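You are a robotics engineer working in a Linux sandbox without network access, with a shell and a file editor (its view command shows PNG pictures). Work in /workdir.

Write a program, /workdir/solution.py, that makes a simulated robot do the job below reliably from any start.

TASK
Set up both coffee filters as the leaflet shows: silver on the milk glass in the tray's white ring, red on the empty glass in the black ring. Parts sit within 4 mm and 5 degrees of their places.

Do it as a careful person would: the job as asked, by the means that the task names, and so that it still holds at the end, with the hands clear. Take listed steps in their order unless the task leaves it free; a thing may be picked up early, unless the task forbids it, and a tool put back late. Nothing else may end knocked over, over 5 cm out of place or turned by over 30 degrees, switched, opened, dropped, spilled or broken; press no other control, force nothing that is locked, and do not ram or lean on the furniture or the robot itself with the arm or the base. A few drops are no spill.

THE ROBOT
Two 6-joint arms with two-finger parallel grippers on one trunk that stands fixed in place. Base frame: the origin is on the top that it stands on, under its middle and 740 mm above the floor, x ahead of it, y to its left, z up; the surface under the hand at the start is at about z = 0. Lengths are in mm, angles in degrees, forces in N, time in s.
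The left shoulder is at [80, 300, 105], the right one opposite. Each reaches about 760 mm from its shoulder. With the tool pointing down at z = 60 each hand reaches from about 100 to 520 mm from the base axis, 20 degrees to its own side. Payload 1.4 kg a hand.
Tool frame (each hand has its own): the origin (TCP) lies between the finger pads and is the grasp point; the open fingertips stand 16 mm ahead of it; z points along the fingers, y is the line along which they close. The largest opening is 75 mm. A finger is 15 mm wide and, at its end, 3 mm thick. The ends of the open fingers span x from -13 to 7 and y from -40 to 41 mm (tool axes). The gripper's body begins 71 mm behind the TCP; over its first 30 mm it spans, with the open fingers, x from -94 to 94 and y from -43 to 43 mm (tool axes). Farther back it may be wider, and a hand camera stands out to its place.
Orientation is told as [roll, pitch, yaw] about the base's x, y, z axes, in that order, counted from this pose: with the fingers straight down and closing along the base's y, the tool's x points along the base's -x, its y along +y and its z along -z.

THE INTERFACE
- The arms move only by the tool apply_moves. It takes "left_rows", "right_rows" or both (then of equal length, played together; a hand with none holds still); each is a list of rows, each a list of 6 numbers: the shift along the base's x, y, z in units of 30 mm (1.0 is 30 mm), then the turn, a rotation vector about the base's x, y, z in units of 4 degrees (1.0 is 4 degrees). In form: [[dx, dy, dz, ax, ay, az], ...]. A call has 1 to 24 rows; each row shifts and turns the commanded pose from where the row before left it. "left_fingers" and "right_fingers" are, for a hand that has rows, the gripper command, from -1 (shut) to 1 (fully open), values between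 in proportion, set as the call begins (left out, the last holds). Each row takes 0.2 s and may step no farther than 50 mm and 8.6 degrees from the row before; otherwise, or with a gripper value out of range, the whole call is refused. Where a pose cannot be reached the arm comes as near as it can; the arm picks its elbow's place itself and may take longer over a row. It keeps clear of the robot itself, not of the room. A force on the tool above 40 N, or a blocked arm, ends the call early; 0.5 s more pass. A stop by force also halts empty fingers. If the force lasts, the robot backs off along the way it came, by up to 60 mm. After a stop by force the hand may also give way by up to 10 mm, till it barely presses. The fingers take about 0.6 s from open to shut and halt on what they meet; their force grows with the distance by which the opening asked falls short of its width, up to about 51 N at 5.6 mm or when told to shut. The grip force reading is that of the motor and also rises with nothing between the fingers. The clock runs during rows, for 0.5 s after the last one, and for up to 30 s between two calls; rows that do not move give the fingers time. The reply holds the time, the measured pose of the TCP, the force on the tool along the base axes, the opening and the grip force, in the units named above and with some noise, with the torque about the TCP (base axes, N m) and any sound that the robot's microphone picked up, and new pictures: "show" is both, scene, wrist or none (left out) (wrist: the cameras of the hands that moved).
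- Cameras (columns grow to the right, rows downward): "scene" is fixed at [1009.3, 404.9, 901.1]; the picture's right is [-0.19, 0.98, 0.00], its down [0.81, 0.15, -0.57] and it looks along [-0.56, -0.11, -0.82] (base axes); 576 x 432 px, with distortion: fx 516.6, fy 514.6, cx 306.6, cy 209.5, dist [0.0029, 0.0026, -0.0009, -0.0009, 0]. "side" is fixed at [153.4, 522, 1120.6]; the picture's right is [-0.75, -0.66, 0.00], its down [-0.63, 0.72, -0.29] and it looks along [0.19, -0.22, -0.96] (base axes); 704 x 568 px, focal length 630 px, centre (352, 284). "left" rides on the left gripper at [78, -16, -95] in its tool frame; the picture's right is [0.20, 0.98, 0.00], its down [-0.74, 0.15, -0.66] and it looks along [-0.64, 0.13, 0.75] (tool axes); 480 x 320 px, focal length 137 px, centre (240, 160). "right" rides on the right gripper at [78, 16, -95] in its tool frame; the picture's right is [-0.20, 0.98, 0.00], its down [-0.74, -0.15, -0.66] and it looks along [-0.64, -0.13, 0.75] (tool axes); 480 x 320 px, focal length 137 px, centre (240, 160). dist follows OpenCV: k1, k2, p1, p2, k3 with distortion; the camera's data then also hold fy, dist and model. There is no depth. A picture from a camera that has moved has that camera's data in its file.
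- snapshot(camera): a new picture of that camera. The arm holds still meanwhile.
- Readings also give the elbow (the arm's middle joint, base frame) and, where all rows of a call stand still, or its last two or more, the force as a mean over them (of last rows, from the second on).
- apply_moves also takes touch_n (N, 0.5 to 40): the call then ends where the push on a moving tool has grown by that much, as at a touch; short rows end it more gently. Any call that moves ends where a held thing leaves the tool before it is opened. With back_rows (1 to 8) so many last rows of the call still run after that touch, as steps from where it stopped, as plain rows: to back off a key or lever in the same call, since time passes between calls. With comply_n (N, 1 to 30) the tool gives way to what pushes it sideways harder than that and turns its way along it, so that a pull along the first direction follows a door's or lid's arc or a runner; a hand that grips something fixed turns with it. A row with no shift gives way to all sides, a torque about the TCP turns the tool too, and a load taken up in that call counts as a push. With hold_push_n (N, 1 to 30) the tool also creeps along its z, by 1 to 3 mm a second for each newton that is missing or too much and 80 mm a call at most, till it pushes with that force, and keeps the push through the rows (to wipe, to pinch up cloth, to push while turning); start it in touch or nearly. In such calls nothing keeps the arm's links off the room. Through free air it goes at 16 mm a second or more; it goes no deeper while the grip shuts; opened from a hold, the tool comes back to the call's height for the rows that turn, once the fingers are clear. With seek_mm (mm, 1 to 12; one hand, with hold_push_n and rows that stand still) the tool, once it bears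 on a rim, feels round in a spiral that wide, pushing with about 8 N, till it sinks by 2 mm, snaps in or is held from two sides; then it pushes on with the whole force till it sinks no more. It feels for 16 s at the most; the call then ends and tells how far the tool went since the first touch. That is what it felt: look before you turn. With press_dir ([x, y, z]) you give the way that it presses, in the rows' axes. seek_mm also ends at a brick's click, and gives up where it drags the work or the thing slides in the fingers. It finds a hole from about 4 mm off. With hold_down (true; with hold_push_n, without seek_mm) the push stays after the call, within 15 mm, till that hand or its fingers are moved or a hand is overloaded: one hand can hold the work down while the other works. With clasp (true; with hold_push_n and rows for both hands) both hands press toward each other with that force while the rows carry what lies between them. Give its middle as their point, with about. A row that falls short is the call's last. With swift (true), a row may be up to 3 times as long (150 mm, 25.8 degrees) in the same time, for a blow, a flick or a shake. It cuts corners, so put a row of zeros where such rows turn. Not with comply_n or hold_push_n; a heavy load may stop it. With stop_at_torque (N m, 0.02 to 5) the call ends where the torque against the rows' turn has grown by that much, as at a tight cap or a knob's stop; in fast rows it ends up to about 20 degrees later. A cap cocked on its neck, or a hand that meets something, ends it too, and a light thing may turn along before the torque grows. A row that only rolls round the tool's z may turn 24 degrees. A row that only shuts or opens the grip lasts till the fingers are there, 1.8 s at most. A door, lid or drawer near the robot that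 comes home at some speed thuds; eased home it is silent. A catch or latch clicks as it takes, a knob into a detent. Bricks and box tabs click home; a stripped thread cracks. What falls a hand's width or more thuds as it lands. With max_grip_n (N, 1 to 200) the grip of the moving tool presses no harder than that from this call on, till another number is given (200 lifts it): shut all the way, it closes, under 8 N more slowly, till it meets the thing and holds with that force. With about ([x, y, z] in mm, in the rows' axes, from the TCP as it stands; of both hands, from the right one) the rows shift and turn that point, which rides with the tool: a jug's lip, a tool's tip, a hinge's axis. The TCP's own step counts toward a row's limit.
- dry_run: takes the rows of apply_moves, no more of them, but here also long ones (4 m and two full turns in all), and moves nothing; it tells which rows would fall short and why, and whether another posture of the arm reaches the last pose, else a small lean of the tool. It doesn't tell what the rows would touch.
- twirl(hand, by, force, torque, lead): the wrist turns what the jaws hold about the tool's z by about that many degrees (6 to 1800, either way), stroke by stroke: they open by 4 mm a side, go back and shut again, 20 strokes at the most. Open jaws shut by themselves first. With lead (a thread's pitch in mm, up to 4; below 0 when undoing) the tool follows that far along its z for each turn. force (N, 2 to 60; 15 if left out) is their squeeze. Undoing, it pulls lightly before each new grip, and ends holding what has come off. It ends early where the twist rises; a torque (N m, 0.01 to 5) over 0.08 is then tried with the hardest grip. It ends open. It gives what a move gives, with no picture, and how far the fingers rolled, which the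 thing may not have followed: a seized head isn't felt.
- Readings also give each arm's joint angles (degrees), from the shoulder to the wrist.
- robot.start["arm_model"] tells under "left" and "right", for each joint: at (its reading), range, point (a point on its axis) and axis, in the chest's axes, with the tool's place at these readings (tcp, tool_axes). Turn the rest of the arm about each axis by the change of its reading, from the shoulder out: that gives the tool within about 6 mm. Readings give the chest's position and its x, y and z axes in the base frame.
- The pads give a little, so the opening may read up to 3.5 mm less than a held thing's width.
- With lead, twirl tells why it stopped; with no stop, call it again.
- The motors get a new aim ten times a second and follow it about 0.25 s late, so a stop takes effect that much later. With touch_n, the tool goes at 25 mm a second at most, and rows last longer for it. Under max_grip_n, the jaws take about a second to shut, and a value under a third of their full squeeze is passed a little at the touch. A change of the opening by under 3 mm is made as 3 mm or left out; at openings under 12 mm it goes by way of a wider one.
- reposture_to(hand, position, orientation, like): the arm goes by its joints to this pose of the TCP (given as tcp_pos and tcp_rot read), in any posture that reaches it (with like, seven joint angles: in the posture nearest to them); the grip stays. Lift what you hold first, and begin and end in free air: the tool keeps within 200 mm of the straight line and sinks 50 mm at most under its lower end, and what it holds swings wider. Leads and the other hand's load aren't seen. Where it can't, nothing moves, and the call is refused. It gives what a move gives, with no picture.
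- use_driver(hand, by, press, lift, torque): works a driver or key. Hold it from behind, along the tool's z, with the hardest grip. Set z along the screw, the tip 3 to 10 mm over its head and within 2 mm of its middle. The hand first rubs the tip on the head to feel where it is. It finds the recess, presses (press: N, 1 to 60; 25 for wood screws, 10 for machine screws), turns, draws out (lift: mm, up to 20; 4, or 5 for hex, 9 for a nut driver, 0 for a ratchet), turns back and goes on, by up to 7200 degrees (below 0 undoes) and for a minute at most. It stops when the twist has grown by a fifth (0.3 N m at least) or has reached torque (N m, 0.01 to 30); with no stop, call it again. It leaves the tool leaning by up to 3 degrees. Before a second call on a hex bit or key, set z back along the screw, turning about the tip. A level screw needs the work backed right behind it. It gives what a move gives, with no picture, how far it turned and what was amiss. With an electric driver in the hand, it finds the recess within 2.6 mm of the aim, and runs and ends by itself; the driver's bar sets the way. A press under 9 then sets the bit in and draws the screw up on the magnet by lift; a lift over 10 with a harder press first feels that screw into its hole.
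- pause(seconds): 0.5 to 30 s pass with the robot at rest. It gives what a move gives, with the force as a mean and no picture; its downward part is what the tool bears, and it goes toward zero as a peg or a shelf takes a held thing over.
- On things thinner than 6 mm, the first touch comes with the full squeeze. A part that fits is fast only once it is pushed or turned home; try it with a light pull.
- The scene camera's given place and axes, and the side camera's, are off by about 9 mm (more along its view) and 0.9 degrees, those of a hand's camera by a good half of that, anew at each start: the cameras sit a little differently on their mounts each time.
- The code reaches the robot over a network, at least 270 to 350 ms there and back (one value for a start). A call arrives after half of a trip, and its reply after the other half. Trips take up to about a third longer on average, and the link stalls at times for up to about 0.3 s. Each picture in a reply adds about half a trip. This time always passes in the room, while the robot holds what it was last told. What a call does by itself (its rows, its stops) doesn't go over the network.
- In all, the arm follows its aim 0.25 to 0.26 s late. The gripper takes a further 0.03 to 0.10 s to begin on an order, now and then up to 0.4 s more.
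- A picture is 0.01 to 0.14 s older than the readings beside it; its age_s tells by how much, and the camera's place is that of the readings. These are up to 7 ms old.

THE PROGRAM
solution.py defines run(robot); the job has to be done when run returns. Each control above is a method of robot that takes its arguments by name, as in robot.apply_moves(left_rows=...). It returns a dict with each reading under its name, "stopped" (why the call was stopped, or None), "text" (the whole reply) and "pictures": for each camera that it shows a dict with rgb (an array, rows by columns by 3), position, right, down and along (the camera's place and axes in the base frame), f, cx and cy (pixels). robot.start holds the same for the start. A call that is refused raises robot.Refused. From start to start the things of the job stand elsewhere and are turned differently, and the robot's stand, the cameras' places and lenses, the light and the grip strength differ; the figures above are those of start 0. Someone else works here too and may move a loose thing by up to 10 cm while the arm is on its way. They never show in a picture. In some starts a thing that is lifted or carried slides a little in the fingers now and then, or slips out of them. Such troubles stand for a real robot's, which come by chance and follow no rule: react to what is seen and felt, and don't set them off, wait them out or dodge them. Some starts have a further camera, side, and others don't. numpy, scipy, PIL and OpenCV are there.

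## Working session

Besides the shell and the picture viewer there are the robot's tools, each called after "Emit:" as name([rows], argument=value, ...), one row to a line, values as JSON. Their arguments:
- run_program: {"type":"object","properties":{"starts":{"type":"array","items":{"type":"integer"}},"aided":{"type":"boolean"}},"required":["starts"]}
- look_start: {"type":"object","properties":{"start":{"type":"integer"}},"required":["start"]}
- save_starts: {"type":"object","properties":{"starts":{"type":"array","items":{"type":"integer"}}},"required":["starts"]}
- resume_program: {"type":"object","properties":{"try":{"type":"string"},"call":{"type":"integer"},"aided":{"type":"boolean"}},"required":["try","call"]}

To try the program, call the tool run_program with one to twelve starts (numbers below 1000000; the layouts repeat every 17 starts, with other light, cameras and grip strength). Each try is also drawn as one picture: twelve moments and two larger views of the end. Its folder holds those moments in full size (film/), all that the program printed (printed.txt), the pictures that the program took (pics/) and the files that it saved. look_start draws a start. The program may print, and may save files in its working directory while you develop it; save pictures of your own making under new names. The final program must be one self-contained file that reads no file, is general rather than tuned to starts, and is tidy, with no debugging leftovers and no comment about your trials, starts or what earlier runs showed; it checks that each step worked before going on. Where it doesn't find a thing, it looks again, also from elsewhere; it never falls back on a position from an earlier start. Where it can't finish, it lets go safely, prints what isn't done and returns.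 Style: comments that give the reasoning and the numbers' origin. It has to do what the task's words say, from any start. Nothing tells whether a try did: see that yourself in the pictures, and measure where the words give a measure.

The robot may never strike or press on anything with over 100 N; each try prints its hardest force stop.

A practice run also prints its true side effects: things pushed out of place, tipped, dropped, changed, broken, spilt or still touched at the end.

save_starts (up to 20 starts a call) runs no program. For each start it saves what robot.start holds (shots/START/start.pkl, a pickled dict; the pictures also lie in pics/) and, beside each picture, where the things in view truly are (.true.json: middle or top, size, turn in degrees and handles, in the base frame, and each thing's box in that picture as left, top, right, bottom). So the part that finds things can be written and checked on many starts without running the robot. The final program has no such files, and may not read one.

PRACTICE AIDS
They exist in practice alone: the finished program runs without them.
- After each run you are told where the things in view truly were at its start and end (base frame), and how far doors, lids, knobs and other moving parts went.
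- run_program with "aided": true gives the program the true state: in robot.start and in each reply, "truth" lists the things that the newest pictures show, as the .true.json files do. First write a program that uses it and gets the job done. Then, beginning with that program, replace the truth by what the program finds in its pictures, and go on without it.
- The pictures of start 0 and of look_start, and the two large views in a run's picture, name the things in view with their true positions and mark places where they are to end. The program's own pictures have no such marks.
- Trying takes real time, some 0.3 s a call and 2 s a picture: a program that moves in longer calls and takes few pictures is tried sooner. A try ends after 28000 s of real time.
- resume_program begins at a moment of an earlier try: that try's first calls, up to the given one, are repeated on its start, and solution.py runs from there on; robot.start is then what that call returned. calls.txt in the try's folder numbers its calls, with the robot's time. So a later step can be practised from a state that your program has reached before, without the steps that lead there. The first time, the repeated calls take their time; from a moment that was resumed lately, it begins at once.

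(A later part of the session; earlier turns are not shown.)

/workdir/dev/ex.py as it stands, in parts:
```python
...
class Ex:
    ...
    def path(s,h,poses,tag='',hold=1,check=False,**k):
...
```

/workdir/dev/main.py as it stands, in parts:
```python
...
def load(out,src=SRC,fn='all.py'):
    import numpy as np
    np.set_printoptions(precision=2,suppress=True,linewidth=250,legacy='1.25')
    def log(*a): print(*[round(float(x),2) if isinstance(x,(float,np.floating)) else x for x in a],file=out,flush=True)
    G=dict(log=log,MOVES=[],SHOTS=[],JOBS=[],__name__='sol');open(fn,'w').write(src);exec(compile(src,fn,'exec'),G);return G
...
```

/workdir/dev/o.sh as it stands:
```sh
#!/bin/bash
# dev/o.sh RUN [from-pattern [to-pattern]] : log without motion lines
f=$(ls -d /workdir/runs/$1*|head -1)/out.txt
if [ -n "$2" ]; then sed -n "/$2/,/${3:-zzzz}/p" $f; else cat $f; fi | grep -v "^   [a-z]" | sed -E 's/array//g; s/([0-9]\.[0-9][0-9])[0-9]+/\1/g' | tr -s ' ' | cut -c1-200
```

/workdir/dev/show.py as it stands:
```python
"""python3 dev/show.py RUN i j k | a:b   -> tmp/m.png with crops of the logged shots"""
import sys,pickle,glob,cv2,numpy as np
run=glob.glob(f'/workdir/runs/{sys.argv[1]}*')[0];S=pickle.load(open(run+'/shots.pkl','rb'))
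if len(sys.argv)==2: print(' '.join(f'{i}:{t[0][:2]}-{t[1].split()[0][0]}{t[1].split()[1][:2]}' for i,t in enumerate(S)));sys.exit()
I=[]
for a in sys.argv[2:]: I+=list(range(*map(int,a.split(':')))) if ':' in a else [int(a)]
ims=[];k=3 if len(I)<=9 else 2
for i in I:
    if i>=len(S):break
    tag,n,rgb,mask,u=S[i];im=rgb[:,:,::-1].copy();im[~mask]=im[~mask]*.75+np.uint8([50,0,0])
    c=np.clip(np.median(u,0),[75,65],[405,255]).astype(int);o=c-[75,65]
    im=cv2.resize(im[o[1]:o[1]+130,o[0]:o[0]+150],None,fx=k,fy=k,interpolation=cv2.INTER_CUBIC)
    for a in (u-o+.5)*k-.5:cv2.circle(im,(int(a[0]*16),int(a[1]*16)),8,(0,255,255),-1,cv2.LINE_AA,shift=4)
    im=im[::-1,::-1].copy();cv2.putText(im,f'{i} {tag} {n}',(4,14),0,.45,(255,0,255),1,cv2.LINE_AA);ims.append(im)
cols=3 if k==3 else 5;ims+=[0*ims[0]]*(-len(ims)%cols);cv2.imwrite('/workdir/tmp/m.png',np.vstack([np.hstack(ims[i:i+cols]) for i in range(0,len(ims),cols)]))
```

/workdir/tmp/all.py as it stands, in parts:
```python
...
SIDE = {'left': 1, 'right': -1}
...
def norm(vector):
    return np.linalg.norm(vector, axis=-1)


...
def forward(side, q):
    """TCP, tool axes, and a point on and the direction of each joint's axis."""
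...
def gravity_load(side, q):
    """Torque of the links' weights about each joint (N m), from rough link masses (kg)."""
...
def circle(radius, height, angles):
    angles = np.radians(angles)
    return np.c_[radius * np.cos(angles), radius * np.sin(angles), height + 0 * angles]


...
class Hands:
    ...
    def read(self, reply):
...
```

View /workdir/tmp/m.png

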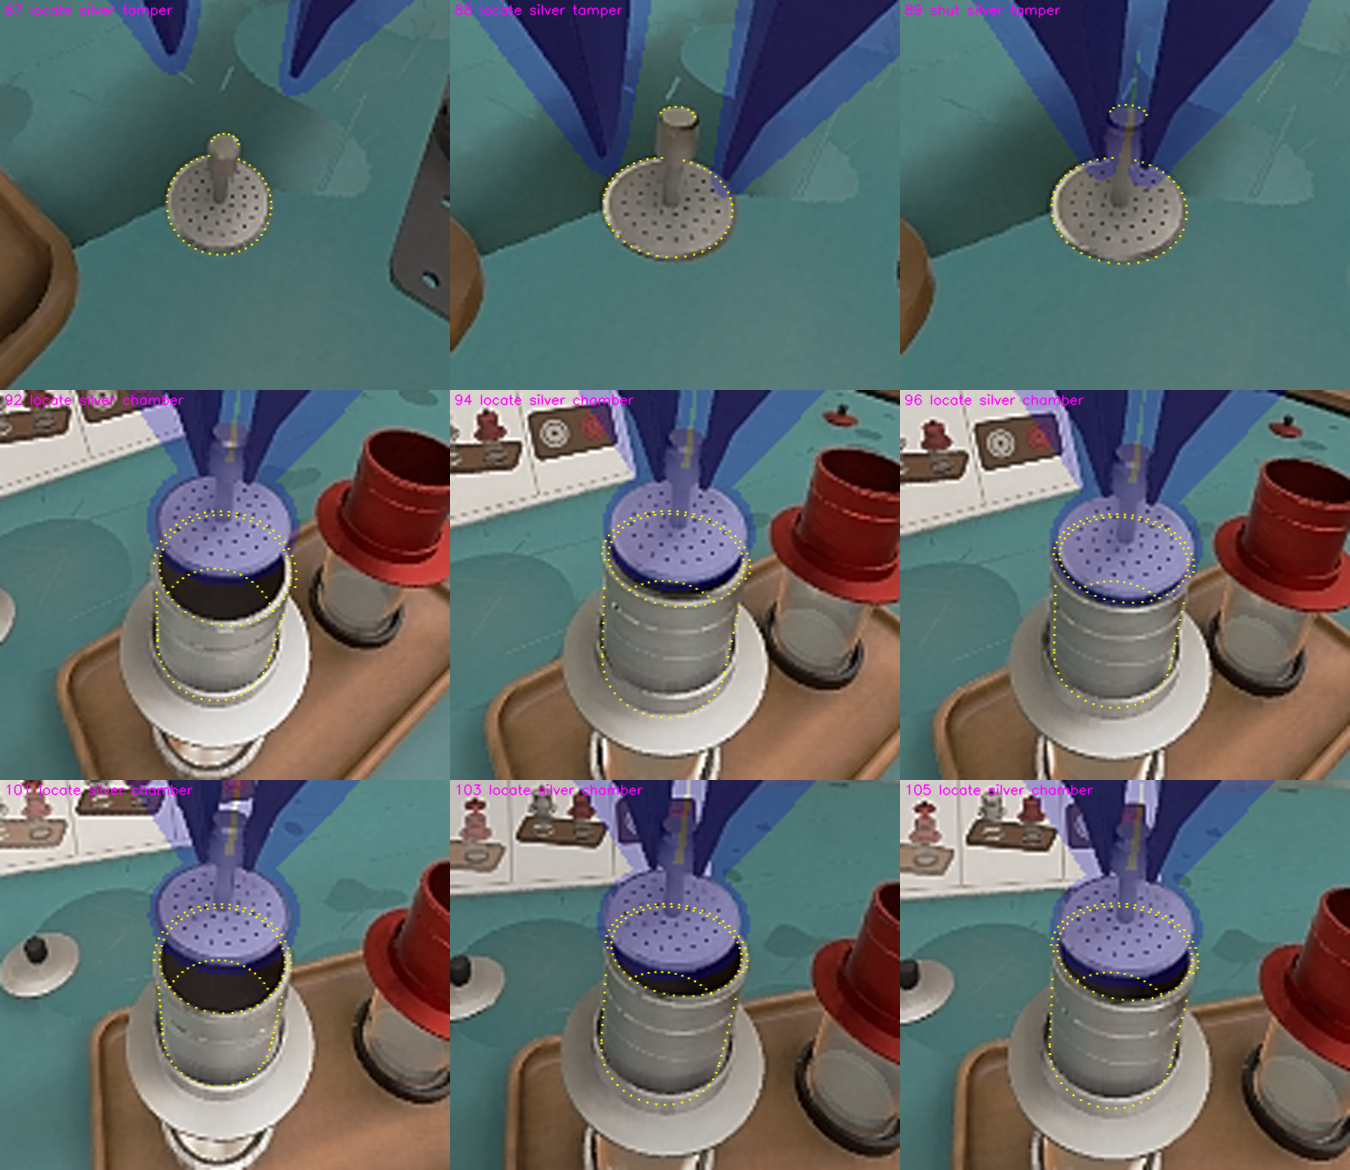

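```bash
cd /workdir; cat > tmp/lag.py <<'E'
import sys;sys.path.insert(0,'/workdir/dev')
import main,pickle
G=main.load(sys.stdout,fn='/workdir/tmp/all.py');globals().update(G)
def payload(side,q):
    tcp,tool,p,ax=forward(side,q);return (np.cross(tcp-p,[0,0,-9.81e-3])*ax).sum(-1)
for run in ('011_start6','011_start7'):
    M=pickle.load(open(f'runs/{run}/moves.pkl','rb'))
    for h in SIDE:
        R=[m for m in M if m[1]==h and len(m[4])>5]
        if len(R)<40: continue
        names=sorted({m[2] for m in R if m[2]})
        print(run,h,len(R),names)
        for j in range(6):
            X=[];Y=[]
            for t,_,held,q0,aims,q1,F in R:
                d=q1[j]-q0[j]
                if abs(d)<1.5 or forward(SIDE[h],q1)[0][2]<100 and held: continue
                g=gravity_load(SIDE[h],q1)[j];w=payload(SIDE[h],q1)[j]
                X.append([1,np.sign(d),g,np.sign(d)*abs(g)]+[w*(held is not None and held.endswith(k)) for k in ('milk glass','empty glass','saucer','chamber','tamper')]);Y.append(q1[j]-aims[-2][j])
            X=np.array(X);Y=np.array(Y);c=np.linalg.solve(X.T@X+1e-3*np.eye(X.shape[1]),X.T@Y);r=Y-X@c
            print(' J',j+1,len(Y),c,'rms',r.std().round(2),'g range',X[:,2].min().round(1),X[:,2].max().round(1))
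E
python3 tmp/lag.py; head -5 runs/011_start7/calls.txt; wc -l runs/011_start7/calls.txt; python3 -c "
import pickle;print(len(pickle.load(open('/workdir/runs/011_start7/calls.pkl','rb'))))"
```

```text
011_start6 left 158 ['empty glass', 'silver chamber', 'silver saucer', 'silver tamper']
 J 1 76 [-0.01 -0.58  0.    0.    0.    0.    0.    0.    0.  ] rms 0.15 g range 0.0 0.0
 J 2 101 [-0.08 -0.53  0.05 -0.09  0.    0.01  0.06  0.12  0.  ] rms 0.29 g range 0.4 11.1
 J 3 94 [-0.25  1.23  0.08 -0.45  0.    0.21  0.01  0.   -0.15] rms 0.41 g range 4.4 5.4
 J 4 81 [ 0.   -0.51 -0.04 -0.36  0.    3.29 -0.2   0.24  0.73] rms 0.23 g range -0.0 0.8
 J 5 65 [-0.12 -0.62 -0.18 -1.45  0.    3.17  0.21  1.01  0.14] rms 0.16 g range -0.3 0.2
 J 6 72 [-0.09 -0.59 -0.    0.    0.    0.96  0.62  1.19  6.31] rms 0.23 g range -0.0 0.0
011_start6 right 109 ['milk glass', 'red chamber', 'red saucer']
 J 1 63 [-0.02 -0.54  0.    0.    0.    0.    0.    0.    0.  ] rms 0.22 g range 0.0 0.0
 J 2 67 [ 0.   -0.39 -0.02 -0.11  0.11  0.   -0.04 -0.06  0.  ] rms 0.29 g range 2.4 11.4
 J 3 66 [-1.36  1.31  0.36 -0.48  0.1   0.    0.06  0.09  0.  ] rms 0.49 g range 4.5 5.3
 J 4 58 [-0.12 -0.5   0.04 -0.66  0.58  0.    1.92  0.41  0.  ] rms 0.32 g range 0.0 0.7
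 J 5 45 [ 0.08 -0.66 -0.22 -0.88 -1.48  0.    0.    2.15  0.  ] rms 0.17 g range -0.3 0.3
 J 6 52 [-0.06 -0.66  0.    0.    1.35  0.    1.04 -9.01  0.  ] rms 0.26 g range -0.0 0.0
011_start7 left 214 ['empty glass', 'milk glass', 'red saucer', 'red tamper', 'silver chamber', 'silver saucer', 'silver tamper']
 J 1 98 [ 0.18 -0.52  0.    0.    0.    0.    0.    0.    0.  ] rms 0.21 g range 0.0 0.0
 J 2 137 [-0.14 -0.64  0.05 -0.07 -0.03  0.2   0.06  0.03 -0.04] rms 0.33 g range -1.7 11.2
 J 3 128 [ 1.58  1.38 -0.27 -0.49  0.13  0.07  0.07  0.13  0.01] rms 0.3 g range 4.5 5.2
 J 4 111 [ 0.01 -0.75 -0.22 -0.35 -0.01  0.51  0.05  0.02  0.32] rms 0.27 g range -0.0 1.1
 J 5 65 [ 0.11 -0.69  0.28 -0.79  0.    0.    0.73  0.    0.84] rms 0.16 g range -0.1 0.2
 J 6 68 [ 0.2  -0.54  0.   -0.    0.   -3.03  1.96  0.   -0.65] rms 0.17 g range -0.0 0.0
011_start7 right 48 ['red chamber']
 J 1 33 [-0.11 -0.51  0.    0.    0.    0.    0.    0.    0.  ] rms 0.11 g range 0.0 0.0
 J 2 22 [ 0.36 -0.44 -0.04 -0.1   0.    0.    0.    0.04  0.  ] rms 0.22 g range 2.4 9.3
 J 3 26 [ 1.18 -0.29 -0.22 -0.15  0.    0.    0.    0.14  0.  ] rms 0.4 g range 4.6 5.2
 J 4 19 [-0.28 -0.74  0.48 -0.58  0.    0.    0.    0.23  0.  ] rms 0.31 g range 0.0 0.8
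 J 5 14 [-0.07 -0.47  0.74 -1.39  0.    0.    0.    2.58  0.  ] rms 0.06 g range -0.1 0.0
 J 6 21 [-0.02 -0.56  0.    0.    0.    0.    0.   -0.07  0.  ] rms 0.14 g range -0.0 0.0
1 1.6 s apply_moves
2 5.0 s apply_moves
3 7.9 s apply_moves
4 9.4 s apply_moves
5 12.8 s apply_moves
501 runs/011_start7/calls.txt
502
```

```bash
cd /workdir; sed -n '/MOUNT milk/,/MOUNT silver saucer/p' runs/011_start7/out.txt | sed -E 's/array//g; s/([0-9]\.[0-9][0-9])[0-9]+/\1/g' | tr -s ' ' | cut -c1-130 | grep -v "inspect\|route" | head -75
```

```text
MOUNT milk glass 216.8 left tilt 15 0 gap 36.32 2.85 [48.64 46.32 51.31 65.76 87.48 1.24]
 glide right 5 miss [-0.19 0.21 -0.61 0.17 -0.21 0.15] mm [ 0.51 -0.97 2.09]
 glide left 21 miss [-0.31 -0.03 0.17 0.06 -0.05 0.05] mm [-0.9 1.72 -0.69]
 glide left 13 miss [-0.1 -0.21 0.01 -0.09 0.09 0.19] mm [0.38 0.76 1.53]
 glide left 14 miss [-0.13 0.36 -0.69 0.77 0.04 0.21] mm [-0.04 1.67 -0.07]
 locate milk glass [376.29 -62.4 0.09] [-0.32 0.55 1.29] 0.73 1.0 -> [ 0.42 -0.04 0.14]
 glide left 4 miss [ 0.04 0.79 0.84 -0.66 0.11 -0.31] mm [ -0.39 0.71 -10.25]
 locate milk glass [376.28 -62.32 0.05] [-0.97 0.9 0.85] 0.79 0.89 -> [-0.17 0.26 0.05]
 pulse [ 0.11 -0.39] did [-0.02 0.04 -0. -0.01 -0.21 0.04]
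 glide left 3 miss [-0. 0.31 0.32 -0.18 0.07 -0.01] mm [-0.23 0.63 -3.99]
 lowered [ 0.52 0.62 -3.91]
 shut 54.6
 held [-2.21 0.2 -4.53] bias [ 0.55 -0.11 -0.75] 0.76 0.64
 glide left 3 miss [-0.06 0.77 -0.02 0.09 -0.05 0.02] mm [-0.24 0.72 -6.21]
 glide left 5 miss [ 0.02 -0.61 0.89 -0.32 0.05 -0.06] mm [-0.83 0.97 0.93]
 track milk glass w 54.6 [-0.08 0.03 -0.15] lean [-0.33 -0.19 0.09] 0.72 0.64 -> 0
 glide left 20 miss [-0.02 -0.29 0.21 -0.01 0.17 0.12] mm [-0.77 0.8 -0.02]
 glide left 5 miss [ 0.26 0.22 -0.36 0.13 0.2 -0.17] mm [ 0.87 -0.59 0.9 ]
 track milk glass w 54.6 [-0.12 0.17 -0.58] lean [-0.18 -0.44 0.05] 0.71 0.63 -> 0
 locate white ring [261.44 230.72 9.07] [-0.17 -0.01 2.01] 0.97 0.57 -> [ 0.79 -0.14 0.12]
 glide left 4 miss [ 0.07 0.19 -0.2 0.54 -0.06 0. ] mm [-1.5 0.03 -0.07]
 track milk glass w 54.6 [-0.13 0.17 -0.79] lean [-0.08 -0.51 0.02] 0.7 0.63 -> 0
 locate white ring [261.44 230.72 9.07] [ 0.01 -0.07 1.52] 0.97 0.57 -> [ 0.87 -0.18 0.14]
 pulse [-0.41 0.1 ] did [ 0.1 0.02 -0. -0.32 0.06 0.1 ]
 pulse [-0.08 0.13] did [-0.11 0.02 0.01 -0.02 0.11 -0.01]
 track milk glass w 54.6 [-0.19 0.2 -0.89] lean [-0.07 -0.51 0.02] 0.69 0.63 -> 0
 locate white ring [261.44 230.72 9.07] [-0.21 -0.39 1.56] 0.96 0.58 -> [ 0.71 -0.52 0.13]
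 pulse [-0.09 -0.09] did [-0.01 0.04 -0.01 0.01 -0.02 -0.05]
 pulse [-0.09 -0.09] did [-0.09 -0. 0. 0. -0. 0.01]
 pulse [-0.09 -0.13] did [ 0.01 -0.02 0.02 -0.04 -0.24 -0. ]
 pulse [-0.07 0. ] did [-0.18 0.03 -0.02 0.02 -0.06 -0.04]
 pulse [-0.08 -0.06] did [0. 0. 0. 0. 0. 0.]
 pulse [-0.08 -0.06] did [-0. -0.04 0.04 -0.07 -0.1 -0. ]
 track milk glass w 54.6 [-0.18 0.27 -0.92] lean [-0.19 -0.53 0.05] 0.69 0.63 -> 0
 locate white ring [261.44 230.72 9.07] [0.09 0.44 1.75] 0.96 0.58 -> [1.13 0.3 0.15]
 pulse [-0.05 0.27] did [-0. 0.02 -0.01 -0.02 0.16 -0. ]
 pulse [-0. 0.17] did [-0.01 -0.01 0.02 0.01 0. -0.01]
 pulse [-0. 0.16] did [ 0.02 -0.01 -0.02 0.02 0.43 0.01]
 pulse [-0.05 -0.21] did [ 0.02 -0.01 0. 0.01 -0.01 0.01]
 pulse [-0.06 -0.19] did [-0.06 0.01 0.02 -0.01 -0.17 -0.04]
 pulse [-0.07 -0.13] did [ 0.13 0.04 0.02 -0.1 -0.01 0.02]
 track milk glass w 54.6 [-0.21 0.41 -1.33] lean [-0.24 -0.67 0.06] 0.69 0.63 -> 0
 locate white ring [261.44 230.72 9.07] [-0.02 0.02 1.66] 0.97 0.58 -> [ 0.95 -0.12 0.15]
 pulse [ 0. -0.18] did [ 0.09 0.01 0.01 -0.02 0. -0.01]
 pulse [ 0. -0.14] did [-0.14 -0.01 0.01 0.02 -0.1 -0.06]
 pulse [ 0. -0.16] did [-0.04 0.01 0.02 -0.01 -0.03 -0.02]
 pulse [ 0. -0.16] did [-0. -0.01 0.03 -0.03 -0. 0. ]
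 pulse [ 0. -0.16] did [-0.03 -0.01 0.01 0.01 -0.09 -0.02]
 pulse [-0.34 -0.09] did [ 0.05 -0.01 -0.06 -0.19 -0.02 0.03]
 glide left 4 miss [ 0.26 0.48 0.18 -0.16 0.07 0.04] mm [-0.69 -0.63 -2.46]
 lowered [-1.43 0.27 -2.38]
 track milk glass w 54.6 [-0.15 0.01 -0.65] lean [ 0.01 -0.11 -0. ] 0.75 0.6 -> 0
 pulse [-0.65 0.05] did [-0.14 -0.01 -0.01 -0.69 -0.04 -0.08]
 glide left 3 miss [ 0.16 -0.16 0.02 0.01 0.08 0.09] mm [-0.2 -0.42 0.45]
 lowered [ 0.26 -0.29 0.46]
 track milk glass w 54.6 [-0.12 0.03 -0.45] lean [-0.13 -0.1 0.04] 0.73 0.59 -> 0
 glide left 4 miss [ 0.16 -0.38 -0.14 0.07 -0.03 -0.04] mm [ 0.21 -0.76 2. ]
 glide left 4 miss [ 0.03 0.16 0.49 -0.52 0.04 -0.08] mm [ 0.08 0.03 -2.7 ]
 glide left 6 miss [-0.29 0.19 0.11 -0.21 -0.1 -0.08] mm [ 1.02 0.79 -1.14]
 glide left 19 miss [ 0.15 0.36 -0.06 -0.14 0.21 0.03] mm [ 0.8 -0.4 -1.18]
 glide left 18 miss [ 0.06 -0.58 0.02 -0.09 0.13 -0.12] mm [-0.35 0.4 2.04]
 glide left 12 miss [ 0.1 0.42 -0.51 0.16 0.15 0.3 ] mm [ 1.46 -0.68 1.11]
PLACED milk glass base [-0.13 -0.37 0.81] ring [-0.13 -0.37 0.81] high 0.87 lean 0.18 3
MOUNT empty glass 356.1 left tilt 10 0 gap 36.37 2.24 [21.37 24.67 86.6 57.33 87.81 1.19]
 glide left 13 miss [ 0.03 -0.62 0.62 -0.37 0.07 0.06] mm [-1.02 0.38 1.1 ]
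 locate empty glass [411.01 161.41 -0.03] [ 1.99 0.07 -1.14] 0.79 1.0 -> [1.12 0.22 0.02]
 glide left 5 miss [ 0.01 -0.04 -0.08 -0.18 -0.19 -0.29] mm [ 0.93 -0.76 0.64]
 locate empty glass [411.1 161.38 -0.04] [-0.26 -0.07 0.17] 0.8 0.91 -> [-0.08 -0.1 0.01]
 pulse [ 0.46 -0.18] did [ 0.05 0.04 -0.03 0.67 -0.12 0.03]
 glide left 3 miss [ 0.02 0.04 0. -0.01 0.03 0.01] mm [-0.03 -0.05 -0.29]
 lowered [-0.76 0.25 -0.27]
 shut 54.9
 held [-1.37 0.42 0.05] bias [ 0.08 -0.02 -0.1 ] 0.82 0.59
 glide left 3 miss [-0.04 0.9 -0.06 0.01 -0.01 0.03] mm [-0.09 0.3 -5.48]
 glide left 5 miss [ 0.01 0.66 0.22 0.11 -0.09 0.05] mm [-1.21 0.08 -5.1 ]
```

```bash
cd /workdir; cat > tmp/lag2.py <<'E'
import sys;sys.path.insert(0,'/workdir/dev')
import main,pickle,glob
G=main.load(sys.stdout,fn='/workdir/tmp/all.py');globals().update(G)
def scatter(sets,fn,W=460,H=260):
    ims=[]
    for title,x,y,c in sets:
        im=np.full((H,W,3),255,np.uint8);x=np.array(x);y=np.array(y)
        lo,hi=x.min(),x.max()+1e-6
        for v in (-2,-1,0,1,2):cv2.line(im,(0,int(H/2-v*H/5)),(W,int(H/2-v*H/5)),(200,200,200),1)
        for a,b,k in zip(x,y,c):cv2.circle(im,(int(10+(a-lo)/(hi-lo)*(W-20)),int(H/2-b*H/5)),2,k,-1)
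        cv2.putText(im,f'{title} [{lo:.1f},{hi:.1f}]',(4,12),0,.4,(0,0,0),1);cv2.rectangle(im,(0,0),(W-1,H-1),(0,0,0));ims.append(im)
    ims+=[0*ims[0]]*(-len(ims)%3);cv2.imwrite(fn,np.vstack([np.hstack(ims[i:i+3]) for i in range(0,len(ims),3)]))
if __name__!='x':
  S=[]
  M=pickle.load(open('runs/011_start7/moves.pkl','rb'));h='left'
  for j in (0,1,2,3):
    D=[]
    for t,n,held,q0,aims,q1,F in M:
        if n!=h or len(aims)<6 or abs(aims[-1][j]-q0[j])<1.2 or (held and held.endswith('glass')):continue
        s=np.sign(aims[-2][j]-aims[-1][j]);g=gravity_load(1,q1)[j]
        D.append((g,q1[j],np.log(abs(q1[j]-q0[j])+.1),t,q1[j]-aims[-2][j],s))
    D=np.array(D);c=[(0,0,255) if s>0 else (255,0,0) for s in D[:,5]]
    S+=[(f'J{j+1} vs load',D[:,0] if j else D[:,3],D[:,4],c),(f'J{j+1} vs q',D[:,1],D[:,4],c),(f'J{j+1} vs log size',D[:,2],D[:,4],c)]
  scatter(S,'tmp/m.png')
E
python3 tmp/lag2.py
```

```text
(no output)
```

View /workdir/tmp/m.png

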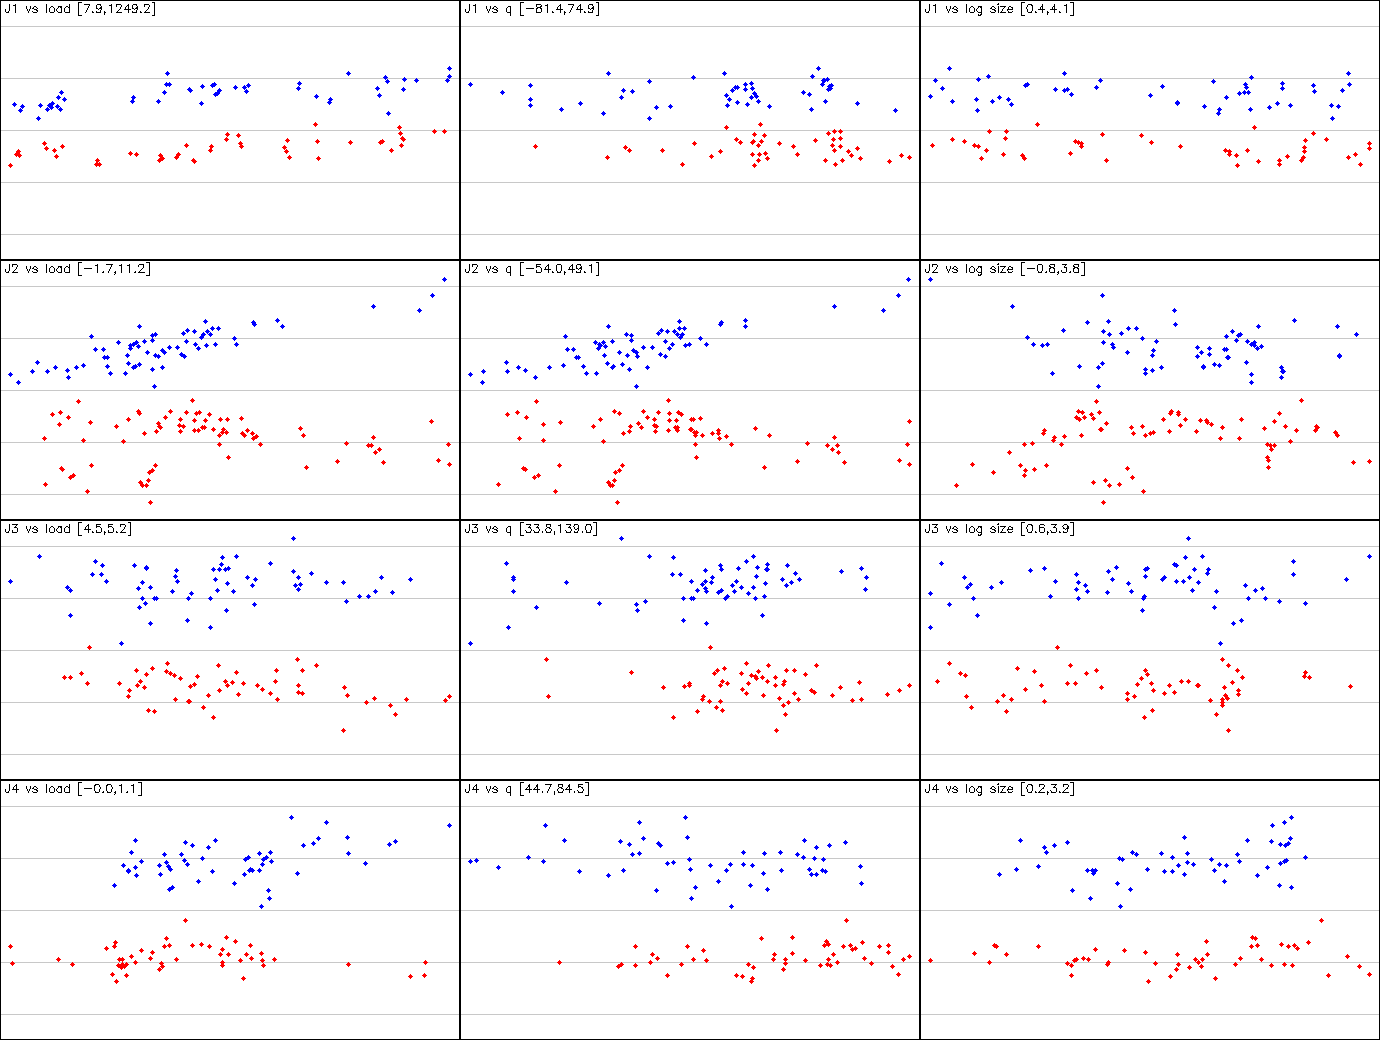

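```bash
cd /workdir; cat > tmp/lag3.py <<'E'
import sys;sys.path.insert(0,'/workdir/dev')
import main,pickle,glob
G=main.load(sys.stdout,fn='/workdir/tmp/all.py');globals().update(G)
C=pickle.load(open('runs/011_start7/calls.pkl','rb'));print(C[40][2]['text'][:900]);print(set(C[40][2]))
print({(c[2].get('stopped'),c[2]['text'].split('\n')[0][:60]) for c in C[1:] if c[2].get('stopped') or 'reach' in c[2]['text']})
for run,h in (('011_start7','left'),('011_start6','left'),('011_start6','right')):
    M=pickle.load(open(f'runs/{run}/moves.pkl','rb'));sd=SIDE[h];D=[]
    for t,n,held,q0,aims,q1,F in M:
        if n!=h or len(aims)<6 or (held and held.endswith(('glass','tamper'))):continue
        D.append((t,q1,aims[-2],np.sign(aims[-2]-aims[-1]),np.abs(aims[-1]-q0)>1.2,gravity_load(sd,q1)))
    t,q,aim,s,ok,g=map(np.array,zip(*D))
    tcp,tool,p,ax=forward(sd,q);J=np.concatenate([np.radians(np.cross(ax,tcp[:,None]-p)),ax@tool],-1);Ji=np.linalg.inv(np.swapaxes(J,1,2))
    for mode in (0,1,2):
        X=[np.eye(6)*a[:,None,:] for a in (s,s*np.abs(g),g*[0,1,1,1,1,0],1+0*g)]
        if mode>=1:X.append(Ji)
        if mode>=2:X.append(Ji*(t[:,None,None]/1000-.5))
        X=np.concatenate(X,-1);Y=q-aim;A=X[ok];b=Y[ok];w=np.ones(len(b))
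        for _ in range(5):
            c=np.linalg.solve(A.T@(A*w[:,None])+.02*np.diag([1]*24+[.02,.02,.02,.3,.3,.3]*mode),A.T@(b*w));w=1/(1+((b-A@c)/.4)**2)
        r=np.where(ok,Y-X@c,np.nan);print(run,h,mode,'rms',np.sqrt(np.nanmean(r**2,0)),c[24:])
        if mode==2:print(c[:24].reshape(4,6));r=r[ok[:,1:4].all(1)];print(np.corrcoef(r[:,1:4].T))
E
python3 tmp/lag3.py
```

```text
time_s: 165.1
left_tcp_pos: [177.5, 504.2, 231.8]
left_tcp_rot: [0.1, -25.2, 60.0]
left_contact_force: [-0.1, 0.6, 1.4]
left_wrist_torque: [-0.01, -0.04, 0.01]
left_width: 8.4
left_finger_force: 0.1
left_joint angles: [-59.9, -16.4, 0.0, 94.4, 76.8, 90.2, 0.0]
left_elbow: [32.8, 253.2, 358.0]
right_tcp_pos: [322.3, -310.7, 232.4]
right_tcp_rot: [-0.1, -24.9, -8.5]
right_contact_force: [0.4, -0.1, -0.7]
right_wrist_torque: [-0.03, 0.02, -0.01]
right_width: 8.0
right_finger_force: 0.1
right_joint angles: [-1.5, -10.5, 0.0, 89.8, 76.0, 93.0, 6.4]
right_elbow: [32.1, -298.8, 365.1]
right joints allow a turn about the tool's z of: [120.0, -130.0]
chest position: [-0.2, -0.0, 104.9]
chest axes: [[1.0, 0.0, 0.0], [0.0, 1.0, 0.0], [0.0, 0.0, 1.0]]
{'stopped', 'right_tcp_rot', 'right_elbow', 'left_tcp_rot', 'right_contact_force', 'chest position', 'left_tcp_pos', 'text', 'left_contact_force', 'truth', 'right_joint angles', "right joints allow a turn about the tool's z of", 'left_finger_force', 'left_elbow', 'right_tcp_pos', 'right_wrist_torque', 'left_joint angles', 'right_width', 'chest axes', 'time_s', 'left_wrist_torque', 'left_width', 'right_finger_force', 'pictures'}
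set()
011_start7 left 0 rms [0.18 0.2  0.32 0.23 0.14 0.15] []
011_start7 left 1 rms [0.17 0.19 0.31 0.23 0.12 0.15] [-0.17 -0.4  -0.31 -0.1   0.03  0.29]
011_start7 left 2 rms [0.16 0.18 0.29 0.22 0.12 0.14] [-0.26 -0.39 -0.35 -0.07  0.03  0.39 -1.18 -0.51  0.1  -0.05 -0.07  0.14]
[[-0.53 -0.39  0.33 -0.91 -0.67 -0.54]
 [ 0.   -0.11 -0.26  0.09 -0.45  0.  ]
 [ 0.    0.    0.04 -0.09  0.77  0.  ]
 [-0.06  0.15 -0.02  0.02 -0.06  0.36]]
[[ 1.   -0.66  0.39]
 [-0.66  1.   -0.78]
 [ 0.39 -0.78  1.  ]]
011_start6 left 0 rms [0.13 0.23 0.35 0.22 0.13 0.2 ] []
011_start6 left 1 rms [0.12 0.21 0.3  0.21 0.13 0.17] [ 0.64 -0.72 -0.28  0.02 -0.04  0.05]
011_start6 left 2 rms [0.11 0.19 0.22 0.19 0.13 0.18] [ 0.6  -0.57 -0.28  0.05 -0.06 -0.    1.08 -0.34  0.9  -0.04  0.13 -0.04]
[[-0.54 -0.29  0.11 -0.52 -0.62 -0.57]
 [ 0.   -0.13 -0.23 -0.44 -1.14  0.  ]
 [ 0.    0.03  0.19  0.12  0.29  0.  ]
 [-0.04  0.   -0.7   0.01 -0.04 -0.07]]
[[ 1.   -0.68  0.48]
 [-0.68  1.   -0.58]
 [ 0.48 -0.58  1.  ]]
011_start6 right 0 rms [0.22 0.31 0.49 0.29 0.17 0.28] []
011_start6 right 1 rms [0.21 0.31 0.47 0.28 0.18 0.28] [-0.57 -0.33  1.72 -0.05 -0.11 -0.13]
011_start6 right 2 rms [0.17 0.19 0.32 0.23 0.17 0.26] [-0.93 -0.02  0.41 -0.03 -0.12 -0.49 -3.46 -0.1   1.15  0.35 -0.25 -0.43]
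[[-0.56 -0.36  0.1  -0.56 -0.7  -0.71]
 [ 0.   -0.12 -0.22 -0.56 -0.5  -0.  ]
 [ 0.    0.01  0.15  0.21  0.49  0.  ]
 [-0.01  0.15 -0.61 -0.09  0.11  0.4 ]]
[[ 1.   -0.82  0.67]
 [-0.82  1.   -0.78]
 [ 0.67 -0.78  1.  ]]
```

```bash
cd /workdir; cat > tmp/lag4.py <<'E'
import sys;sys.path.insert(0,'/workdir/dev')
import main,pickle,glob
G=main.load(sys.stdout,fn='/workdir/tmp/all.py');globals().update(G)
D=[]
for run in ('011_start7','011_start6','010_start6','009_start6','008_start7'):
  M=pickle.load(open(f'runs/{run}/moves.pkl','rb'))
  for h in SIDE:
    sd=SIDE[h];d=[]
    for t,n,held,q0,aims,q1,F in M:
        if n!=h or len(aims)<6:continue
        tcp,tool,p,ax=forward(sd,q1);J=np.radians(np.cross(ax,tcp-p)).T
        s=np.sign(aims[-2]-aims[-1])*(np.abs(aims[-2]-aims[-1])>.1)
        d.append((t,held,q1-aims[-2],s,np.abs(q1-q0),gravity_load(sd,q1),J,(np.cross(tcp-p,[0,0,-9.81e-3])*ax).sum(-1),len(aims)-3,np.r_[J,ax.T],q0-aims[-2]))
    D.append((run+h,d))
# pooled fit, in TCP space + weak joint space
def feats(held,s,g,w):
    m={'glass':1,'saucer':.2,'chamber':.3}.get(held and held.split()[1],0)
    return np.hstack([np.diag(a) for a in (s,s*np.abs(g)*[0,1,1,1,1,0],g*[0,1,1,1,1,0],w*m*[0,1,1,1,1,0])])
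A=[];B=[]
for nm,d in D:
    for t,held,y,s,size,g,J,w,rows,J6,y0 in d:
        if (size>.8).sum()<4: continue
        X=feats(held,s,g,w);ok=size>.8
        A.append(X[ok]);B.append(y[ok])
A=np.vstack(A);B=np.hstack(B);w=np.ones(len(B))
for _ in range(6):c=np.linalg.solve(A.T@(A*w[:,None])+1*np.diag([.01]*6+[1]*18),A.T@(B*w));w=1/(1+((B-A@c)/.4)**2)
print(c.reshape(4,6))
for nm,d in D:
    E=np.array([np.r_[J@((y-feats(held,s,g,w)@c)*(s!=0)),rows,(s!=0).sum(),held is not None and 'glass' in held] for t,held,y,s,size,g,J,w,rows,J6,y0 in d])
    if len(E)<30:continue
    for lab,k in (('long',(E[:,3]>6)),('short',(E[:,3]<=6)&(E[:,4]>3)),('J2',E[:,4]<3)):
        if k.sum():print(nm,lab,k.sum(),'med',np.median(E[k,:3],0),'p50,90 xy',np.percentile(norm(E[k,:2]),[50,90]),'z',np.percentile(np.abs(E[k,2]),[50,90]))
E
python3 tmp/lag4.py; for r in 011_start6 011_start7; do grep "glide" runs/$r/out.txt | sed 's/.*mm \[//; s/\]//' | python3 -c "
import sys,numpy as np
E=np.loadtxt(sys.stdin);print(np.percentile(np.hypot(*E[:,:2].T),[50,90]),np.percentile(abs(E[:,2]),[50,90]))"; done
```

```text
[0.92655275 2.22458215] [1.19  4.622]
[0.90001342 1.84266193] [1.11  4.842]Traceback (most recent call last):
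  File "/workdir/tmp/lag4.py", line 6, in <module>
    M=pickle.load(open(f'runs/{run}/moves.pkl','rb'))
                  ~~~~^^^^^^^^^^^^^^^^^^^^^^^^^^^^^^
FileNotFoundError: [Errno 2] No such file or directory: 'runs/008_start7/moves.pkl'
```

```bash
cd /workdir; ls runs/*/moves.pkl; sed -i "s/,'008_start7')/)/" tmp/lag4.py; python3 tmp/lag4.py
```

```text
runs/009_start6/moves.pkl
runs/010_start6/moves.pkl
runs/011_start6/moves.pkl
runs/011_start7/moves.pkl
[[-0.56 -0.33  0.46 -0.59 -0.68 -0.57]
 [ 0.   -0.12 -0.29 -0.34 -0.32  0.  ]
 [ 0.    0.02  0.05 -0.12  0.38  0.  ]
 [ 0.    0.07  0.2   0.19 -0.    0.  ]]
011_start7left long 89 med [-0.23 -0.67 -0.08] p50,90 xy [1.25 2.1 ] z [0.54 1.41]
011_start7left short 60 med [-0.76 -0.31 -0.39] p50,90 xy [1.19 2.37] z [0.63 1.55]
011_start7left J2 63 med [-0.03  0.03  0.34] p50,90 xy [0.24 1.98] z [0.84 4.55]
011_start7right long 32 med [ 0.   -0.44  0.56] p50,90 xy [1.08 1.84] z [0.81 1.87]
011_start7right short 8 med [ 0.26 -1.22  1.27] p50,90 xy [1.63 2.12] z [1.27 2.15]
011_start7right J2 8 med [-0.07 -0.13  1.62] p50,90 xy [0.21 0.28] z [1.62 2.27]
011_start6left long 80 med [ 0.42 -0.28  0.11] p50,90 xy [0.9  1.88] z [0.53 1.31]
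011_start6left short 36 med [ 0.58 -0.25  0.23] p50,90 xy [1.08 1.56] z [0.41 1.49]
011_start6left J2 41 med [-0.02  0.03  0.38] p50,90 xy [0.33 1.34] z [1.02 4.39]
011_start6right long 67 med [-0.2  -0.09  0.8 ] p50,90 xy [1.41 2.94] z [0.8  2.37]
011_start6right short 22 med [-0.37 -0.28  1.01] p50,90 xy [1.04 2.18] z [1.05 2.49]
011_start6right J2 20 med [ 0.03 -0.01  2.08] p50,90 xy [0.21 0.61] z [2.29 4.61]
010_start6left long 41 med [ 0.52  0.43 -0.42] p50,90 xy [1.32 1.92] z [0.54 1.4 ]
010_start6left short 10 med [ 1.12  0.46 -0.76] p50,90 xy [1.31 2.03] z [0.76 1.06]
010_start6left J2 12 med [-0.06 -0.03  1.15] p50,90 xy [0.1  0.53] z [1.58 4.09]
010_start6right long 53 med [0.25 0.22 0.36] p50,90 xy [0.88 1.68] z [0.44 1.29]
010_start6right short 16 med [0.19 0.34 0.21] p50,90 xy [0.5  1.04] z [0.26 1.08]
010_start6right J2 14 med [-0.02 -0.   -1.09] p50,90 xy [0.09 0.2 ] z [1.09 1.57]
009_start6left long 33 med [-0.26  0.46 -0.08] p50,90 xy [0.88 1.67] z [0.48 2.24]
009_start6left short 7 med [ 0.07  0.25 -0.22] p50,90 xy [0.56 1.81] z [0.38 1.1 ]
009_start6left J2 7 med [ 0.04 -0.08  1.64] p50,90 xy [0.11 0.12] z [1.64 2.42]
009_start6right long 39 med [ 0.27  0.66 -0.67] p50,90 xy [1.08 2.46] z [0.87 1.9 ]
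009_start6right short 10 med [ 0.67  0.89 -0.79] p50,90 xy [1.37 2.14] z [0.98 2.44]
009_start6right J2 11 med [-0.04 -0.07 -1.13] p50,90 xy [0.08 0.47] z [1.13 2.65]
```

```bash
cd /workdir; cat >> tmp/lag4.py <<'E'
src=open('tmp/lag2.py').read();exec(src[src.index('def scatter'):src.index("if __name__")])
S=[]
for j in (1,3,4):
  P=[]
  for nm,d in D:
    for t,held,y,s,size,g,J,w,rows,J6,y0 in d:
        if s[j]==0 or (j==1 and (s!=0).sum()>2):continue
        lag=(feats(held,s,g,w)@c)[j];want=s[j]*(lag-y0[j]);did=s[j]*(y[j]-y0[j])
        if want<5:P.append((want,did-want,s[j],g[j],held is not None and 'tamper' in held))
  P=np.array(P);col=[((0,0,255) if p[2]>0 else (255,0,0)) if not p[4] else (0,200,0) for p in P]
  S+=[(f'J{j+1} overshoot x2 vs wanted',P[:,0],2*P[:,1],col),(f'J{j+1} overshoot x2 vs load',P[:,3],2*P[:,1],col),('',[0],[0],[(0,0,0)])]
scatter(S,'tmp/m.png')
E
python3 tmp/lag4.py >/dev/null
```

```text
(no output)
```

View /workdir/tmp/m.png

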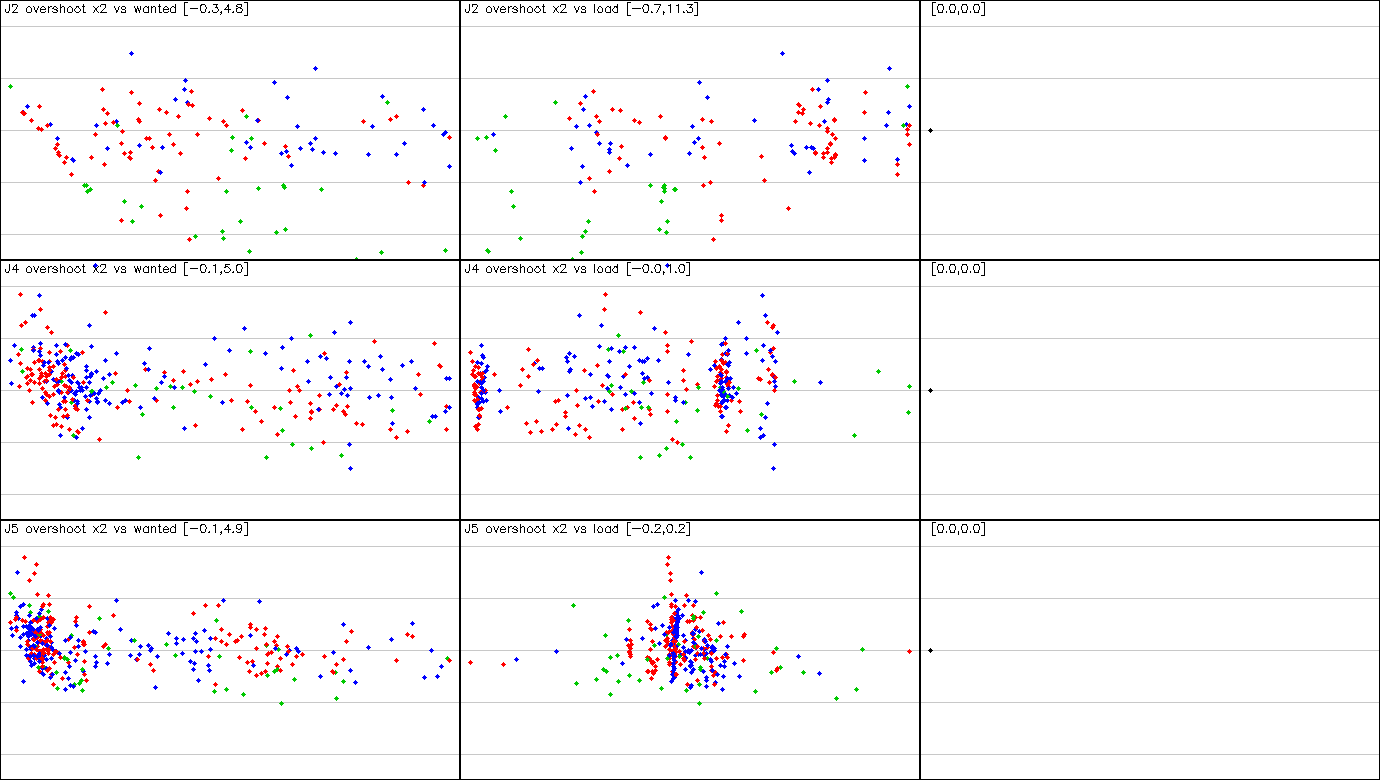

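```bash
cd /workdir; dev/o.sh 011_start7 "MOUNT silver tamper" | grep -A0 "lowered\|SETBACK\|track" | awk '{print}' | cut -c1-150 | sed -n 1,48p; python3 dev/show.py 011_start6 97 98 99 100 106 107 113 114 123
```

```text
 lowered [ 0.63 -0.79 2.09]
--
 track silver tamper w 10.8 [1.16 0.01 4.08] lean [ 1.04 0.41 -0.49] 0.9 0.88 -> [0.71 0.13 0.91]
 track silver tamper w 10.8 [-0.24 -3.87 8.54] lean [-0.58 -4. 0.28] 0.79 0.86 -> [ 2.06 -1.08 -3.82]
 track silver tamper w 10.8 [-0.12 -1.01 4.43] lean [ 0.05 2.11 -0.05] 0.92 0.87 -> [-0.8 0.08 0.79]
 track silver tamper w 10.8 [ 0.08 -1.38 5.37] lean [-0.01 -0.49 0.01] 0.89 0.87 -> 0
--
 track silver tamper w 10.8 [ 0.08 -1.92 7.62] lean [-0.06 -0.5 0.03] 0.78 0.87 -> 0
--
 track silver tamper w 10.8 [ 0.14 -1.79 7.37] lean [-0.19 -0.2 0.08] 0.77 0.87 -> 0
--
 lowered [ 1.8 -0.2 3.76]
SETBACK silver tamper 864.5 the silver tamper has met the rim of the silver chamber
 track silver tamper w 10.8 [ 0.48 -1.65 4.31] lean [ 0.63 2.73 -0.31] 0.9 0.88 -> [-1.09 -0.31 0.05]
 track silver tamper w 10.8 [ 0.6 -0.17 8.26] lean [ 0.72 3.69 -0.35] 0.87 0.87 -> [-0.36 0.25 2.32]
 track silver tamper w 10.8 [ 0.35 -1.51 7.99] lean [-0.25 -0.41 0.14] 0.78 0.87 -> 0
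--
 track silver tamper w 10.8 [ 0.29 -2.38 4.28] lean [-0.4 0.2 0.23] 0.72 0.88 -> [ 0.14 -0.16 -1.35]
--
 track silver tamper w 10.8 [ 0.19 -1.35 4.62] lean [-0.53 -0.7 0.29] 0.74 0.88 -> 0
--
 lowered [1.33 0.33 5.92]
SETBACK silver tamper 902.8 the silver tamper has met the rim of the silver chamber
 track silver tamper w 10.8 [ 0.25 -0.26 7.23] lean [-1.64 2.12 0.96] 0.86 0.87 -> [-0.04 0.19 1.74]
 track silver tamper w 10.8 [ 0.29 -1.64 7.32] lean [-0.07 0.19 0.04] 0.88 0.87 -> 0
--
 track silver tamper w 10.8 [ 0.02 -0.92 0.65] lean [ 2.39 -1.47 -1.44] 0.85 0.87 -> [ 0.13 -0.43 -0.87]
--
 track silver tamper w 10.8 [ 0.24 -0.37 0.69] lean [ 0.17 -0.63 -0.12] 0.77 0.88 -> 0
--
 track silver tamper w 10.8 [ 0.37 -0.12 0.5 ] lean [ 0.61 0.23 -0.35] 0.78 0.88 -> 0
--
 lowered [ 1.89 -1.08 5.51]
SETBACK silver tamper 956.8 the silver tamper has met the rim of the silver chamber
 track silver tamper w 10.8 [-0.12 2.11 -3.04] lean [-1. 5.92 0.78] 0.89 0.84 -> [-1.19 1.7 2.87]
 track silver tamper w 10.8 [ 0.5 -0.2 1.78] lean [ 0.9 -0.55 -0.66] 0.66 0.84 -> 0
--
 track silver tamper w 10.8 [ 0.18 -0.72 -0.32] lean [-0.08 -3.89 0.03] 0.87 0.86 -> [ 1.11 -0.2 -1.04]
--
 track silver tamper w 10.8 [-0.06 0.31 -1.46] lean [-0.06 -0.09 0.04] 0.86 0.87 -> 0
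--
 track silver tamper w 10.8 [-0.07 0.34 -1.69] lean [-0.03 -0.18 0.02] 0.86 0.87 -> 0
--
 lowered [ 0.49 -0.22 -1.35]
 track silver tamper w 10.8 [-0.2 1.72 -3.19] lean [ 0.14 0.05 -0.09] 0.52 0.44 -> [-0. 0.04 0.32]
 lowered [ 0.59 0.49 -1.52]
 lowered [-0.17 0.38 -1.49]
 lowered [ 0.37 0.08 -2.37]
```

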